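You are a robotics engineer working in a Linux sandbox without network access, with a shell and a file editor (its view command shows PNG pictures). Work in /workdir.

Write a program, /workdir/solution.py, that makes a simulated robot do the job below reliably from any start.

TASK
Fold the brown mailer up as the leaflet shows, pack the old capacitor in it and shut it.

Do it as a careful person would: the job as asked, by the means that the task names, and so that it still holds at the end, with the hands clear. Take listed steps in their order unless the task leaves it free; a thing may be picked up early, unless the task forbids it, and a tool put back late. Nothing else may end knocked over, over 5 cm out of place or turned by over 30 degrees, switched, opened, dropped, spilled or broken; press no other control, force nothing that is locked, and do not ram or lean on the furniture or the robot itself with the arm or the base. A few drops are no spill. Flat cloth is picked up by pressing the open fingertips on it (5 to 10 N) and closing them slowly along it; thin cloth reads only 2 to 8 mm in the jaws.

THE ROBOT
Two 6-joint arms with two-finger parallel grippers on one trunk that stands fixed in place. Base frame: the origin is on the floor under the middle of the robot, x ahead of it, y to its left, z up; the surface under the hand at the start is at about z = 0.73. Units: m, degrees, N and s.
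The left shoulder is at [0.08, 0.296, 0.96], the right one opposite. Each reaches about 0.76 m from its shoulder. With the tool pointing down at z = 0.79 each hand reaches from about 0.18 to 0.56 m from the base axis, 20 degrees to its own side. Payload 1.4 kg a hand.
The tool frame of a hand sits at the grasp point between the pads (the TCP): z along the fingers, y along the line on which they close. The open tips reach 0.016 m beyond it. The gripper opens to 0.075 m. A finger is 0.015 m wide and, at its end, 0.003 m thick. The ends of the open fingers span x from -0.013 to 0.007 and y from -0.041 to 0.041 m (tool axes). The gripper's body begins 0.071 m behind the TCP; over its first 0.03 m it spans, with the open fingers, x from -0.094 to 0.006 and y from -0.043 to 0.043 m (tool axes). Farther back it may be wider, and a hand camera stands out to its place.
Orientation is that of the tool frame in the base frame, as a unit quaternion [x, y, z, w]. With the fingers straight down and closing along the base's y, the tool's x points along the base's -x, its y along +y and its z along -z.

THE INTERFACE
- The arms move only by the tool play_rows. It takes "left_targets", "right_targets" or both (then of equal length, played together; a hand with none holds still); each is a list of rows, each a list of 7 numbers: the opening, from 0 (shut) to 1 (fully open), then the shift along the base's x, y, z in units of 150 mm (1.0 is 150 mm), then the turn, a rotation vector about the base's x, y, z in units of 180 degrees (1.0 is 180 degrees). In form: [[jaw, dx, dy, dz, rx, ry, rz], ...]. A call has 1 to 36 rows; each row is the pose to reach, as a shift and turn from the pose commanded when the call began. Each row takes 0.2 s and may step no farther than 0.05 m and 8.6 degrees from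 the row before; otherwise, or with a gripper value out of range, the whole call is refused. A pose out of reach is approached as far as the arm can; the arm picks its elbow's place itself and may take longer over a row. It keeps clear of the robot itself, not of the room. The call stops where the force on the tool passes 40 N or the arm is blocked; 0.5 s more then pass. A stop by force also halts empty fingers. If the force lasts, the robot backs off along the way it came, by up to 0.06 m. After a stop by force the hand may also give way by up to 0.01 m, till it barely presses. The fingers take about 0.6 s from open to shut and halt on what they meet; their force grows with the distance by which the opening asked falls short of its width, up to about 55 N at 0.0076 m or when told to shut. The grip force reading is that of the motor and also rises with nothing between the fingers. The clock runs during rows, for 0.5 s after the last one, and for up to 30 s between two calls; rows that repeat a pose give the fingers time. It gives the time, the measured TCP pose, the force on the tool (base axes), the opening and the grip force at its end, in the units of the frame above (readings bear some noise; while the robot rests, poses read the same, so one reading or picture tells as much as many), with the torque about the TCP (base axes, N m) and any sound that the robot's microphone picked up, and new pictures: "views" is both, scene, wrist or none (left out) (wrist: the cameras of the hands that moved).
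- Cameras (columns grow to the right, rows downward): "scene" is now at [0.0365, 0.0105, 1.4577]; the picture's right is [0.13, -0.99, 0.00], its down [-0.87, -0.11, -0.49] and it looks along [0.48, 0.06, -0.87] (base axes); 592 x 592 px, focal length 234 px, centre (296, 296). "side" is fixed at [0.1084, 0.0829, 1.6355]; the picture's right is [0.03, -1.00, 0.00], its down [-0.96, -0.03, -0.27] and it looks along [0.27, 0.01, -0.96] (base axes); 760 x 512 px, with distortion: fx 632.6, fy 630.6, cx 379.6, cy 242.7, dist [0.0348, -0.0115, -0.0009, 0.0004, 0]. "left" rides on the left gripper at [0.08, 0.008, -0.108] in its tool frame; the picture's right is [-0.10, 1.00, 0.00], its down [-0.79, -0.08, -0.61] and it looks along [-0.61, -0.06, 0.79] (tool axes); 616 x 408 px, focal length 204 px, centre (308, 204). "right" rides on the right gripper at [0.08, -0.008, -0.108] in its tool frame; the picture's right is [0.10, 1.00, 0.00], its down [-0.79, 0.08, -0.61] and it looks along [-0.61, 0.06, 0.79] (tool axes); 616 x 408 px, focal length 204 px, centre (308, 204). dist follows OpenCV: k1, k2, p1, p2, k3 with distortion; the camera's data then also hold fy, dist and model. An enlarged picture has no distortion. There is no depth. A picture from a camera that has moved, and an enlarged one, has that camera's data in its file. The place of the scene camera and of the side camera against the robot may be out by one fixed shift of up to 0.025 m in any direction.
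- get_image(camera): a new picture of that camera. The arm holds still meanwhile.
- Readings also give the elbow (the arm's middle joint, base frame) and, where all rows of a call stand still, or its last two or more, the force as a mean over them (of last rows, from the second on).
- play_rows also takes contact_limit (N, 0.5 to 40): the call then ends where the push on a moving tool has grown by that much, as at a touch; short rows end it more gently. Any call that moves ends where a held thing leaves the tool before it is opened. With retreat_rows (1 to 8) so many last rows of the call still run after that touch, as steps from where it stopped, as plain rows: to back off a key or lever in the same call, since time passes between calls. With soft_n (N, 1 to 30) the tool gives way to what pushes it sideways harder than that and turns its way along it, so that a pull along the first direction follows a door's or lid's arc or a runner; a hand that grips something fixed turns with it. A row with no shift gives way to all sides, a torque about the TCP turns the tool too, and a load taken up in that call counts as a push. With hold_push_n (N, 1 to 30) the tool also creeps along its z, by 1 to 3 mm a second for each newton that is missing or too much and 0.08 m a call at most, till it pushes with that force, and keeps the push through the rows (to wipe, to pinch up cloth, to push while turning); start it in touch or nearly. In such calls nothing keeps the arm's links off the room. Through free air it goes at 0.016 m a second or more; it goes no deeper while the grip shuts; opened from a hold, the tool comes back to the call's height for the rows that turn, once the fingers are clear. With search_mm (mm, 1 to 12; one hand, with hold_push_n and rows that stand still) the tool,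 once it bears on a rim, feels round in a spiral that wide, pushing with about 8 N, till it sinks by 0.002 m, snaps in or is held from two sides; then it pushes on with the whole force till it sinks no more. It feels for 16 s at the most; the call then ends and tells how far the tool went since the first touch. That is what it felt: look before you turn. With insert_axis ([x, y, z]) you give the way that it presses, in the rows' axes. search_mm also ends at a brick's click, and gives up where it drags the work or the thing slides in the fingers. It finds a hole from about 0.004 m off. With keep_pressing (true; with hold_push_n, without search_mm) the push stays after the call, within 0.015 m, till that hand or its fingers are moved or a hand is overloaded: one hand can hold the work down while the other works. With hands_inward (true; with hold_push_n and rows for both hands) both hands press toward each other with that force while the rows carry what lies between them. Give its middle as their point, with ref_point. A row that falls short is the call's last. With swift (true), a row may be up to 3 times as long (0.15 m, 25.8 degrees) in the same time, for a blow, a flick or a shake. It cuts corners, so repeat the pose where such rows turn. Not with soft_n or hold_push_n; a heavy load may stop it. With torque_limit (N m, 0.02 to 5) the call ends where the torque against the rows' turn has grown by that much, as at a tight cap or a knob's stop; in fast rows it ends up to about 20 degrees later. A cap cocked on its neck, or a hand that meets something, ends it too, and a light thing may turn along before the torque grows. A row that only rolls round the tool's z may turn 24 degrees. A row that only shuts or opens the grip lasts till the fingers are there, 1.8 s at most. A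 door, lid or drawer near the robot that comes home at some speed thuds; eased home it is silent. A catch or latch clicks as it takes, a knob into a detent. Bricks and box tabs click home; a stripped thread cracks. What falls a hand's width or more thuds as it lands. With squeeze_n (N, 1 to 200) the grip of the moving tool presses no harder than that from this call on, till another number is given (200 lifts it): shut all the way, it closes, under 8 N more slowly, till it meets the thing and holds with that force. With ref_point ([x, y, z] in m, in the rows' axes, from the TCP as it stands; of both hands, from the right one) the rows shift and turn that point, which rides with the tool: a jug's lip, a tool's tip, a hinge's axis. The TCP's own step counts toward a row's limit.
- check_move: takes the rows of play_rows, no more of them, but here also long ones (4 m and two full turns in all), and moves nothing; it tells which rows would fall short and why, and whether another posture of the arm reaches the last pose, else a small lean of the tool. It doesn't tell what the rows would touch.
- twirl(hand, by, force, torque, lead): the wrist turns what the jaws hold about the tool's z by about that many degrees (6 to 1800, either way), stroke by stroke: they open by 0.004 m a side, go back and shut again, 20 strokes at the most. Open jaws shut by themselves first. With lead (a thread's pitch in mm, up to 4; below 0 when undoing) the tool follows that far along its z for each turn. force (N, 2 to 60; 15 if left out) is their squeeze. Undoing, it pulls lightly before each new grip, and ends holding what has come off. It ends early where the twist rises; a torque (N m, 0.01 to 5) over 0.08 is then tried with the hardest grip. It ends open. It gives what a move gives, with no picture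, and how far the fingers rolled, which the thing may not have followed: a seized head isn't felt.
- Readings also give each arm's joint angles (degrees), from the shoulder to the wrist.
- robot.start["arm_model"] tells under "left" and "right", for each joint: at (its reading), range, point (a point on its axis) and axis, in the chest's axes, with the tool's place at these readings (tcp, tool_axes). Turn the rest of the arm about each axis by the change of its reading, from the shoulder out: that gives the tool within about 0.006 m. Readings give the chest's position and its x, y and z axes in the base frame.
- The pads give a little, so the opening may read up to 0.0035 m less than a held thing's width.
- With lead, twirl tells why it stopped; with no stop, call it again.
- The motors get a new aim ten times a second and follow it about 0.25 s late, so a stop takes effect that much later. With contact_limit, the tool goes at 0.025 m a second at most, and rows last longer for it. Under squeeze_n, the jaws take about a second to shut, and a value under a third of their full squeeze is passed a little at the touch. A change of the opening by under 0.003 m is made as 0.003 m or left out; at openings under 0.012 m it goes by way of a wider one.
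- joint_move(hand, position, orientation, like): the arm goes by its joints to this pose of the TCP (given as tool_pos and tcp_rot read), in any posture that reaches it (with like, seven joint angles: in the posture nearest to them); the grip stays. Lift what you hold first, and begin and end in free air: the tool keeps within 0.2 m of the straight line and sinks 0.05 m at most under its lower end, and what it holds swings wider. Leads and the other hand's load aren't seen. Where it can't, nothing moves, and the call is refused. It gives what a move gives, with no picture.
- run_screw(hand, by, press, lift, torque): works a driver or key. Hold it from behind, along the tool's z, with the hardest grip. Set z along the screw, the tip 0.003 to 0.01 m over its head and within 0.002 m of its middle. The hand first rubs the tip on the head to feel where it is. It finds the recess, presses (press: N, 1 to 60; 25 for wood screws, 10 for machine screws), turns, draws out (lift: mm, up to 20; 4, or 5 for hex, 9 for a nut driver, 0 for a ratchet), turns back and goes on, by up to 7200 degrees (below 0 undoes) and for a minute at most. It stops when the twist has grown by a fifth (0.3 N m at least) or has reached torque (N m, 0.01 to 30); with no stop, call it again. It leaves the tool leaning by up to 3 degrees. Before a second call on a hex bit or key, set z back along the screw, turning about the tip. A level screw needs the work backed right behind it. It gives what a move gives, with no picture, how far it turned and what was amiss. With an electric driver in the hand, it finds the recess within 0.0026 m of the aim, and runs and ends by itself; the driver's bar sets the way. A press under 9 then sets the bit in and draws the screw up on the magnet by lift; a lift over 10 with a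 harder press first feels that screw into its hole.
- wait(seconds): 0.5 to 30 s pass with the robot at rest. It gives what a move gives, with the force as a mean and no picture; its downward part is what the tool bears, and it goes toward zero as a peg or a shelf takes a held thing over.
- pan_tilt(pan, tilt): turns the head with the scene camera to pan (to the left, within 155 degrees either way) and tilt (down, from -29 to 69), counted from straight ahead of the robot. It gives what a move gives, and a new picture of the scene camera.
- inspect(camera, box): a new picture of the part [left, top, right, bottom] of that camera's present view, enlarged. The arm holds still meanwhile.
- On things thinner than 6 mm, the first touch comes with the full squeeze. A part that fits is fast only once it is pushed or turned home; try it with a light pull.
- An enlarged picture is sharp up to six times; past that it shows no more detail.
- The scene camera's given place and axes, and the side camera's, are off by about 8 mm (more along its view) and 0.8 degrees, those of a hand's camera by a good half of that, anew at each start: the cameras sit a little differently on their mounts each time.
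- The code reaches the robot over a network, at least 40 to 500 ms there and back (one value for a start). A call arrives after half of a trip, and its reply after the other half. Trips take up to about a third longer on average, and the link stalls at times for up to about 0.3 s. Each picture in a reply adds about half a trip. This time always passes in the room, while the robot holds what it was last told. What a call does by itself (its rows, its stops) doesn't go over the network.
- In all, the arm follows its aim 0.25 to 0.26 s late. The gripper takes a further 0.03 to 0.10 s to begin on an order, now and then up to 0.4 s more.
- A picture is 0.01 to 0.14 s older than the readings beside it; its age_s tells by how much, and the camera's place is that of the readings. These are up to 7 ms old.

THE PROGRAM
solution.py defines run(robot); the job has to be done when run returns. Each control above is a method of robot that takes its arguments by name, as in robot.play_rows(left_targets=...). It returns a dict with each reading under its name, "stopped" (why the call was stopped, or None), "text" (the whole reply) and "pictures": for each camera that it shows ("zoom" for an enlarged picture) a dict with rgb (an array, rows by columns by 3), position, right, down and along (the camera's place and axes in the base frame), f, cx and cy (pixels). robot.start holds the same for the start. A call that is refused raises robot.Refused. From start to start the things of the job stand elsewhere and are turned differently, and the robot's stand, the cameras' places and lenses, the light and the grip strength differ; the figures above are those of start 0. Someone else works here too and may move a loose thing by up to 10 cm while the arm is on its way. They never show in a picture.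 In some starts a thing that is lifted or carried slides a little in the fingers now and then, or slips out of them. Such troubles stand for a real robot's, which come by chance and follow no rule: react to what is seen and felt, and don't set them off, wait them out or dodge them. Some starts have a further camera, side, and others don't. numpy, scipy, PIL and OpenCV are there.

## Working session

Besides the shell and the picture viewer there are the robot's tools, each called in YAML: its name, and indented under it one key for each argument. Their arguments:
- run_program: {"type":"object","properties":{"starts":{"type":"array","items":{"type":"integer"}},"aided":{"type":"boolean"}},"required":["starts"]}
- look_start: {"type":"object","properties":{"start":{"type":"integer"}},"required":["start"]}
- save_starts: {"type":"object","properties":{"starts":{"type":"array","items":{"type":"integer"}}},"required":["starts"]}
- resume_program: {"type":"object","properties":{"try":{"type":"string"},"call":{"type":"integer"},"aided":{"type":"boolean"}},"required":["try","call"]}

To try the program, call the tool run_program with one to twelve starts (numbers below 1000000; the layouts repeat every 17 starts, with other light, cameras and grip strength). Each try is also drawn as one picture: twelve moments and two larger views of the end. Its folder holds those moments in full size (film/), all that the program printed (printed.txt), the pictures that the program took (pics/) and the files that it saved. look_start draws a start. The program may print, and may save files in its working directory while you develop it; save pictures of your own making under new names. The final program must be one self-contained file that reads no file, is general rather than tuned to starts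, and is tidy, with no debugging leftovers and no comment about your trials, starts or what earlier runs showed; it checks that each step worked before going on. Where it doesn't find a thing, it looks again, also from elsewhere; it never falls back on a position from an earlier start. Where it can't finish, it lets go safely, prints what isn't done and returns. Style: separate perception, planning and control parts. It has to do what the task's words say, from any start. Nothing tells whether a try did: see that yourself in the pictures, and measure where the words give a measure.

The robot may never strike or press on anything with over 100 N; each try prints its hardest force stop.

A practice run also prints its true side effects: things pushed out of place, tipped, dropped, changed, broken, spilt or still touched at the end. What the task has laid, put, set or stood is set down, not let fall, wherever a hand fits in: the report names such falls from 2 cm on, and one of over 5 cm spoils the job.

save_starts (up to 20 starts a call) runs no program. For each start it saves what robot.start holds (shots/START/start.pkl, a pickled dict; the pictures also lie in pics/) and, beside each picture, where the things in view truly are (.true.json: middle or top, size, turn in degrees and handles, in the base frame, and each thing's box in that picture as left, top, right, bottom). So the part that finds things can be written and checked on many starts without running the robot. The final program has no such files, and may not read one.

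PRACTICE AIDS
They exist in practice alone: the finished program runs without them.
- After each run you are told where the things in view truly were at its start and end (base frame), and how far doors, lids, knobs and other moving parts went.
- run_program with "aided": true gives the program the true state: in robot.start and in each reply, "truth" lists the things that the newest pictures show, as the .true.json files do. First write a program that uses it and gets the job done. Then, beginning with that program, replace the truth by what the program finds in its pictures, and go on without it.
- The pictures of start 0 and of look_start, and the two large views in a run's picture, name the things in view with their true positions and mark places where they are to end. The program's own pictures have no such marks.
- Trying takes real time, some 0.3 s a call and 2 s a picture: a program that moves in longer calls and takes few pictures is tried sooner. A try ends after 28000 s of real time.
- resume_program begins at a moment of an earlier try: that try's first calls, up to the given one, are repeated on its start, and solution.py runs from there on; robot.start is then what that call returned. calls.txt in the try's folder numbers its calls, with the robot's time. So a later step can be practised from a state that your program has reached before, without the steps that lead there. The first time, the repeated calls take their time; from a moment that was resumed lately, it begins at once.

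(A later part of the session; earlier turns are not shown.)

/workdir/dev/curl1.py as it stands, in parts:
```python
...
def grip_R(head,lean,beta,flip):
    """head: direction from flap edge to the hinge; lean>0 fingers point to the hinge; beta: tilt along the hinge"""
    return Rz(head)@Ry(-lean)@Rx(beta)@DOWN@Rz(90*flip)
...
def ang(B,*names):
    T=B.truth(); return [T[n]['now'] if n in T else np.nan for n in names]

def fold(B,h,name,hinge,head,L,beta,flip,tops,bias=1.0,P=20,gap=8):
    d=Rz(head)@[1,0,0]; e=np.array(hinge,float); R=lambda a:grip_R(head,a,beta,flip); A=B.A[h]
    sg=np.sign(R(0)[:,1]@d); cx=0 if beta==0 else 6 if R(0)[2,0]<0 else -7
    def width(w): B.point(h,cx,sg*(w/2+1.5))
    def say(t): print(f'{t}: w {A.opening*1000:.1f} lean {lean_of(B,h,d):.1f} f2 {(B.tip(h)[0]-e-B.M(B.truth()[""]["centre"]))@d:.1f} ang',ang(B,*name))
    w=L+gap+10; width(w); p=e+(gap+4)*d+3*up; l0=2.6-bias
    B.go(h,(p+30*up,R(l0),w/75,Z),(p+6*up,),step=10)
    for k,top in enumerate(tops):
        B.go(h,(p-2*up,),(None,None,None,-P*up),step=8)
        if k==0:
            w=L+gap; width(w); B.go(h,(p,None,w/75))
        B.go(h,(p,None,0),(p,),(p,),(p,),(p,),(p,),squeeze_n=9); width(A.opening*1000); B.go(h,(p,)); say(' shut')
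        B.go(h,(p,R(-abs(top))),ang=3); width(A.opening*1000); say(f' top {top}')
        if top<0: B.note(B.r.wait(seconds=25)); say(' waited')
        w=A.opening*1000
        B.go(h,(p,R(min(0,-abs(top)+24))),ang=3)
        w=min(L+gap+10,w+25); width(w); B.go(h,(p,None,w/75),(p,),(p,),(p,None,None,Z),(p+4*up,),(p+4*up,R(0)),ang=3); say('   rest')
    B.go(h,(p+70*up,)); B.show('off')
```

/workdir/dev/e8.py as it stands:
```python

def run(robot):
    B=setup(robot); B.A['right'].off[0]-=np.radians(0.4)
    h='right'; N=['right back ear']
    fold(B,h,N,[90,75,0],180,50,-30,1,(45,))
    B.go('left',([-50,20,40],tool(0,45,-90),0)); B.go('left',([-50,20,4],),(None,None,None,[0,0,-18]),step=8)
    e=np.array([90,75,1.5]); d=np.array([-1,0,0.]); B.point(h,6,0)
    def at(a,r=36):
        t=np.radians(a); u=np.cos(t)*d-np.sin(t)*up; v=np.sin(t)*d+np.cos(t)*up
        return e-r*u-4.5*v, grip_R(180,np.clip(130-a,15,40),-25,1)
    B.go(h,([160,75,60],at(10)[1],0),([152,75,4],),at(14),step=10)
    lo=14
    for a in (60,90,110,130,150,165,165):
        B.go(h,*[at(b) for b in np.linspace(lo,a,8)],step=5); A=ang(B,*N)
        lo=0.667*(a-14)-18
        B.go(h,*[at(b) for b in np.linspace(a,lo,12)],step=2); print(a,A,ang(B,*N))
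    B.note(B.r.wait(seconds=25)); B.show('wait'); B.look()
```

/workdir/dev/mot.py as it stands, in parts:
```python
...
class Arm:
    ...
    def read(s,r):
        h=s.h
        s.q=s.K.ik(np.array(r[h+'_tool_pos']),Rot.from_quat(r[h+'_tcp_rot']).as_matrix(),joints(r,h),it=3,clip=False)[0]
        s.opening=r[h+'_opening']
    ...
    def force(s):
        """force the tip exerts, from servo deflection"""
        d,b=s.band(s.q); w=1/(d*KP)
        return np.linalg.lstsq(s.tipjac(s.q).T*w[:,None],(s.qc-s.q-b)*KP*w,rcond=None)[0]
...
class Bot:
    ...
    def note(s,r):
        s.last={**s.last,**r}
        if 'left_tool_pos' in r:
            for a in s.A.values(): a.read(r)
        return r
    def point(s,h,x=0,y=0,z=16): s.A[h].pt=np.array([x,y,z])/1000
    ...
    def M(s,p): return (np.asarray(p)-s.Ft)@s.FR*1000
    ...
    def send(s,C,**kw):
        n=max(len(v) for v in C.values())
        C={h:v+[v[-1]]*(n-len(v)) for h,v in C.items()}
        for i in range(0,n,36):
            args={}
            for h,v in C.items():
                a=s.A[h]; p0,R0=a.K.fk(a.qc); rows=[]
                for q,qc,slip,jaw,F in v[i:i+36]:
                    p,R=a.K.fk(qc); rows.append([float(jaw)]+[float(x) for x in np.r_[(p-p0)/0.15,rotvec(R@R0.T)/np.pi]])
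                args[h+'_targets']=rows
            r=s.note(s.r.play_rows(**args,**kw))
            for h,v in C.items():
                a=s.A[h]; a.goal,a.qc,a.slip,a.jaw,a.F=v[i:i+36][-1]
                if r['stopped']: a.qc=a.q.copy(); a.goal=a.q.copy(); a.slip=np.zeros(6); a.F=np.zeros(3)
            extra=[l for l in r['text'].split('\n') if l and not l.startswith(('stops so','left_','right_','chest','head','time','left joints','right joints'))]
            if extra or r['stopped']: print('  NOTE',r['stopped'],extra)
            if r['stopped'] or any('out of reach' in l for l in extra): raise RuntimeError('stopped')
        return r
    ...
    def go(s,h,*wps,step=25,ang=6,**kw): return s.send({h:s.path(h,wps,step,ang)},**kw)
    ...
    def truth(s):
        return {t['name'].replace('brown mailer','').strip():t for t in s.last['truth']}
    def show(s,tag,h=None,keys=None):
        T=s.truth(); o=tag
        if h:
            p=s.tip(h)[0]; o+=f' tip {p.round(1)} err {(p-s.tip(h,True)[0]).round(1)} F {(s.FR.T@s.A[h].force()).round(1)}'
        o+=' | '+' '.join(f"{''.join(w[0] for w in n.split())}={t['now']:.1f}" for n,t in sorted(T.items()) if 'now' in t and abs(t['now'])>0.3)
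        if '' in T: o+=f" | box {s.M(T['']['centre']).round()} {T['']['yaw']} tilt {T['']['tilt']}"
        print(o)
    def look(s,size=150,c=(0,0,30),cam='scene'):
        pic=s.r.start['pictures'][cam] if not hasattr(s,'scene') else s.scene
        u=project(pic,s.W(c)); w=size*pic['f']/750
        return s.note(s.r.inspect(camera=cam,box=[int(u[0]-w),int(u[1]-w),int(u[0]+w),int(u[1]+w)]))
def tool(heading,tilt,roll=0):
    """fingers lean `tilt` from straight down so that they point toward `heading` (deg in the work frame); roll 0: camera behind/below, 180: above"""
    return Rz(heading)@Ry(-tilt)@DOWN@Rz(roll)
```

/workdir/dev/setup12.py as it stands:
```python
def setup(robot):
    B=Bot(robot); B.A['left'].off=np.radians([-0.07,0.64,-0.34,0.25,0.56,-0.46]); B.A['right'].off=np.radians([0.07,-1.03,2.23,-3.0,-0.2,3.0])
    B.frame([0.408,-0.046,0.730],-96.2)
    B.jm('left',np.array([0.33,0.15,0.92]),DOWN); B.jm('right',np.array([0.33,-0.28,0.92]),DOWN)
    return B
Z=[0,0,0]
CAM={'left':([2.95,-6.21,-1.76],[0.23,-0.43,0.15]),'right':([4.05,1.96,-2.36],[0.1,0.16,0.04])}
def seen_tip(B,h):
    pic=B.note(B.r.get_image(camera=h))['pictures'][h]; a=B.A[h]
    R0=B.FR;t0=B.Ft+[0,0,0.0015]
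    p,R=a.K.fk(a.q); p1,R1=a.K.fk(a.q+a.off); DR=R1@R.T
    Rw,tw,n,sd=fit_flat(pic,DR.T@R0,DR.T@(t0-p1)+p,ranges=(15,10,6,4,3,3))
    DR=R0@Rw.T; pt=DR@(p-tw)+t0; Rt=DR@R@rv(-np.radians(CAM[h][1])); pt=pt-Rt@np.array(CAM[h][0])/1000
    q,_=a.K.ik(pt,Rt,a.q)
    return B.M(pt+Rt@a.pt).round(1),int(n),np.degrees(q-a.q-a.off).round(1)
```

```bash
cd /workdir
python3 - <<'E'
s=open('/workdir/dev/mot.py').read()
s=s.replace("            if r['stopped'] or any(","            if r['stopped'] and 'left the tool' in r['stopped']: return r\n            if r['stopped'] or any(")
open('/workdir/dev/mot.py','w').write(s)
s=open('/workdir/dev/curl1.py').read()
s=s.replace("-abs(top)+24","-abs(top)+20").replace("gap=8","gap=11")
open('/workdir/dev/curl1.py','w').write(s)
open('/workdir/dev/e8.py','w').write('''
def run(robot):
    B=setup(robot); B.A['right'].off[0]-=np.radians(0.4)
    h='right'; N=['right back ear']
    fold(B,h,N,[90,75,0],180,50,-30,1,(48,))
    B.go('left',([-50,20,40],tool(0,45,-90),0)); B.go('left',([-50,20,4],),(None,None,None,[0,0,-18]),step=8)
    e=np.array([90,72,1.5])+B.M(B.truth()['']['centre'])*[1,1,0]; d=np.array([-1,0,0.]); B.point(h,6,0)
    def at(a,F=0,r=38):
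        t=np.radians(a); u=np.cos(t)*d-np.sin(t)*up; v=np.sin(t)*d+np.cos(t)*up
        return e-r*u-4.5*v, grip_R(180,np.clip(140-a,10,40),-20,1),0.1,F*v
    B.go(h,([160,75,60],at(10)[1],0.1),([152,75,3],),at(12),step=10)
    lo=12
    for a,t in ((70,0),(70,0),(70,25),(110,0),(110,0),(110,25),(140,0),(140,25),(165,0),(165,25)):
        B.go(h,*[at(b,1.3) for b in np.linspace(lo,a,8)],step=6); A=ang(B,*N)
        if t: B.note(B.r.wait(seconds=t)); A+=ang(B,*N)
        lo=0.5*a-18
        B.go(h,*[at(b) for b in np.linspace(a,lo,12)],step=3); print(a,t,A,ang(B,*N),round(lo),B.A[h].force().round(1))
    B.note(B.r.wait(seconds=25)); B.show('wait'); B.look()
''')
E
./mk.sh dev/base.py dev/kin.py dev/flat.py dev/mot.py dev/setup12.py dev/curl1.py dev/e8.py && python3 tmp/dry.py | tail -1
```

```text
dry ok
```

run_program:
  starts: [12]
  aided: true

```text
start 12: the program ran to its end; ended at 274 s after 41 calls; force stops 0; side effects: return box is still touched; picture: runs/026_start12/film.png
truly, at the start (base frame, m): brown mailer middle [0.408, -0.046, 0.731], turned -96.0 degrees; old capacitor middle [0.505, -0.298, 0.746], turned -76.0 degrees; brown mailer inside top [0.412, -0.046, 0.733], turned -96.0 degrees; brown mailer left front ear middle [0.343, 0.076, 0.731], turned to -0.0 degrees (shut 90.0, open 0.0); brown mailer left outer wall middle [0.421, 0.073, 0.731], turned to -0.0 degrees (shut 90.0, open 0.0); brown mailer front wall middle [0.329, -0.037, 0.731], turned to 0.0 degrees (shut 90.0, open 0.0); brown mailer left wall top middle [0.424, 0.101, 0.731], turned to 0.0 degrees (shut 90.0, open 0.0); brown mailer left inner wall middle [0.427, 0.129, 0.731], turned to 0.0 degrees (shut 90.0, open 0.0); brown mailer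 left back ear middle [0.498, 0.059, 0.731], turned to 0.0 degrees (shut 90.0, open 0.0); brown mailer right inner wall middle [0.389, -0.221, 0.731], turned to 0.0 degrees (shut 90.0, open 0.0); brown mailer right front ear middle [0.318, -0.15, 0.731], turned to -0.0 degrees (shut 90.0, open 0.0); brown mailer right wall top middle [0.392, -0.193, 0.731], turned to 0.0 degrees (shut 90.0, open 0.0); brown mailer back wall middle [0.487, -0.054, 0.731], turned to -0.0 degrees (shut 90.0, open 0.0); brown mailer right outer wall middle [0.395, -0.164, 0.731], turned to -0.0 degrees (shut 90.0, open 0.0); brown mailer right back ear middle [0.473, -0.167, 0.731], turned to 0.0 degrees (shut 90.0, open 0.0); brown mailer left lid wing middle [0.577, 0.037, 0.731], turned to 0.0 degrees (shut 90.0, open 0.0)
truly, at the end (base frame, m): brown mailer middle [0.409, -0.032, 0.731], turned -95.0 degrees; old capacitor middle [0.505, -0.298, 0.746], turned -76.0 degrees; brown mailer inside top [0.413, -0.032, 0.733], turned -95.0 degrees; brown mailer right back ear middle [0.478, -0.149, 0.742], turned to 27.1 degrees (shut 90.0, open 0.0); brown mailer left outer wall middle [0.419, 0.087, 0.732], turned to 0.4 degrees (shut 90.0, open 0.0); brown mailer back wall middle [0.489, -0.038, 0.731], turned to -0.0 degrees (shut 90.0, open 0.0); brown mailer right wall top middle [0.397, -0.179, 0.732], turned to -0.0 degrees (shut 90.0, open 0.0); brown mailer right outer wall middle [0.399, -0.15, 0.732], turned to 0.0 degrees (shut 90.0, open 0.0); brown mailer right inner wall middle [0.395, -0.207, 0.732], turned to -0.0 degrees (shut 90.0, open 0.0); brown mailer left back ear middle [0.497, 0.075, 0.732], turned to 0.3 degrees (shut 90.0, open 0.0); brown mailer left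 wall top middle [0.422, 0.116, 0.732], turned to -0.0 degrees (shut 90.0, open 0.0); brown mailer right lid wing middle [0.559, -0.145, 0.732], turned to 0.1 degrees (shut 90.0, open 0.0); brown mailer front wall middle [0.33, -0.025, 0.732], turned to 0.0 degrees (shut 90.0, open 0.0); brown mailer left front ear middle [0.341, 0.088, 0.732], turned to 0.3 degrees (shut 90.0, open 0.0); brown mailer left inner wall middle [0.424, 0.144, 0.732], turned to -0.0 degrees (shut 90.0, open 0.0); brown mailer lid middle [0.566, -0.045, 0.731], turned to 0.0 degrees (shut 90.0, open 0.0)
truly, parts that move: brown mailer left front ear turns from 90 (shut) to 0 (open) degrees: -0 at the start, -0 to 0.3 on the way, 0.3 at the end; brown mailer left outer wall turns from 90 (shut) to 0 (open) degrees: -0 at the start, -0 to 0.4 on the way, 0.4 at the end; brown mailer front wall turns from 90 (shut) to 0 (open) degrees: 0 at the start, 0 to 0 on the way, 0 at the end; brown mailer left wall top turns from 90 (shut) to 0 (open) degrees: 0 at the start, 0 to 0 on the way, -0 at the end; brown mailer left inner wall turns from 90 (shut) to 0 (open) degrees: 0 at the start, 0 to 0 on the way, -0 at the end; brown mailer left back ear turns from 90 (shut) to 0 (open) degrees: 0 at the start, 0 to 0.3 on the way, 0.3 at the end; brown mailer right inner wall turns from 90 (shut) to 0 (open) degrees: 0 at the start, 0 to 0 on the way, -0 at the end; brown mailer right front ear turns from 90 (shut) to 0 (open) degrees: -0 at the start, -0 to -0 on the way, 0 at the end
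 shut: w 62.4 lean 0.4 f2 10.0 ang [0.7]
 top 48: w 45.4 lean -48.4 f2 2.3 ang [51.3]
   rest: w 70.4 lean -0.3 f2 11.9 ang [17.2]
off | rbe=17.2 | box [-3. -0.  2.] -96.0 tilt 0
70 0 [61.6] [21.7] 17 [ 1.   0.4 -0.6]
70 0 [61.5] [21.2] 17 [ 1.   0.7 -1.3]
  NOTE stopped in row 4 (right hand): the held thing left the tool; the commanded pose is now the measured one ['stopped in row 4 (right hand): the held thing left the tool; the commanded pose is now the measured one']
70 25 [39.5, 39.5] [20.1] 17 [ 0.6 -0.1  0.1]
  NOTE stopped in row 4 (right hand): the held thing left the tool; the commanded pose is now the measured one ['stopped in row 4 (right hand): the held thing left the tool; the commanded pose is now the measured one']
110 0 [34.1] [26.9] 37 [-0.1 -0.6  1. ]
110 0 [28.4] [26.9] 37 [-0.2 -0.6  1.3]
110 25 [26.9, 26.9] [26.9] 37 [0.2 0.  0.3]
140 0 [27.1] [27.1] 52 [-0.4 -0.5  0.8]
140 25 [27.1, 27.1] [27.1] 52 [-0.1 -0.3  0.8]
165 0 [27.1] [27.1] 64 [-0.5 -1.1  1.5]
165 25 [27.1, 27.1] [27.1] 64 [-0.4 -0.8  1.3]
wait | low=0.4 rbe=27.1 | box [-14.  -1.   1.] -95.0 tilt 0
```

```bash
cd /workdir && ls -la . dev tmp | head -120
```

```text
.:
total 68
drwxr-xr-x  8 agent agent  4096 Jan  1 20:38 .
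drwxr-xr-x 22 root  root   4096 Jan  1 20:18 ..
drwxr-xr-x  2 agent agent  4096 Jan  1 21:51 dev
-rwxr-xr-x  1 agent agent    48 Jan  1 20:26 mk.sh
drwxr-xr-x  2 agent agent  4096 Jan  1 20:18 pics
drwxr-xr-x 28 agent agent  4096 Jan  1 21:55 runs
drwxr-xr-x 19 agent agent  4096 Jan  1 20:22 shots
-rw-r--r--  1 agent agent 18026 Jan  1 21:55 solution.py
drwxr-xr-x  3 agent agent  4096 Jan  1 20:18 start0
drwxr-xr-x  2 agent agent  4096 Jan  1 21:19 tmp
-rwxr-xr-x  1 agent agent   572 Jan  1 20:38 v.sh

dev:
total 76
drwxr-xr-x 2 agent agent 4096 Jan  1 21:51 .
drwxr-xr-x 8 agent agent 4096 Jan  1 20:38 ..
-rw-r--r-- 1 agent agent 3195 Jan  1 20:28 base.py
-rw-r--r-- 1 agent agent 1527 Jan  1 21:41 curl0.py
-rw-r--r-- 1 agent agent 1635 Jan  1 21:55 curl1.py
-rw-r--r-- 1 agent agent  965 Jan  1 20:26 e1.py
-rw-r--r-- 1 agent agent  957 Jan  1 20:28 e2.py
-rw-r--r-- 1 agent agent  942 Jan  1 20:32 e3.py
-rw-r--r-- 1 agent agent  856 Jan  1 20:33 e4.py
-rw-r--r-- 1 agent agent  783 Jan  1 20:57 e5.py
-rw-r--r-- 1 agent agent  895 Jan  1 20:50 e6.py
-rw-r--r-- 1 agent agent 1569 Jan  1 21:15 e7.py
-rw-r--r-- 1 agent agent 1059 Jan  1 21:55 e8.py
-rw-r--r-- 1 agent agent 1755 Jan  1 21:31 e9.py
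-rw-r--r-- 1 agent agent 3272 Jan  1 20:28 flat.py
-rw-r--r-- 1 agent agent 1811 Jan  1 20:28 kin.py
-rw-r--r-- 1 agent agent 6184 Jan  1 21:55 mot.py
-rw-r--r-- 1 agent agent  870 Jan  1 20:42 setup12.py

tmp:
total 3936
drwxr-xr-x 2 agent agent    4096 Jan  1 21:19 .
drwxr-xr-x 8 agent agent    4096 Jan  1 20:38 ..
-rw-r--r-- 1 agent agent 2251740 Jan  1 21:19 a.png
-rw-r--r-- 1 agent agent 1686055 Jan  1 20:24 b.png
-rw-r--r-- 1 agent agent   38755 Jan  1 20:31 cal.pkl
-rw-r--r-- 1 agent agent    1595 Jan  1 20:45 dry.py
-rw-r--r-- 1 agent agent    1523 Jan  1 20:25 geo.py
-rw-r--r-- 1 agent agent     840 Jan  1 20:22 mont.py
-rw-r--r-- 1 agent agent    1081 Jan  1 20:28 t1.py
-rw-r--r-- 1 agent agent    1363 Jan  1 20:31 t2.py
-rw-r--r-- 1 agent agent    1681 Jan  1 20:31 t3.py
-rw-r--r-- 1 agent agent     680 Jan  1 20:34 t4.py
-rw-r--r-- 1 agent agent    1083 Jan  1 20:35 t5.py
-rw-r--r-- 1 agent agent     404 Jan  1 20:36 t6.py
-rw-r--r-- 1 agent agent     697 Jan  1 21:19 t7.py
```

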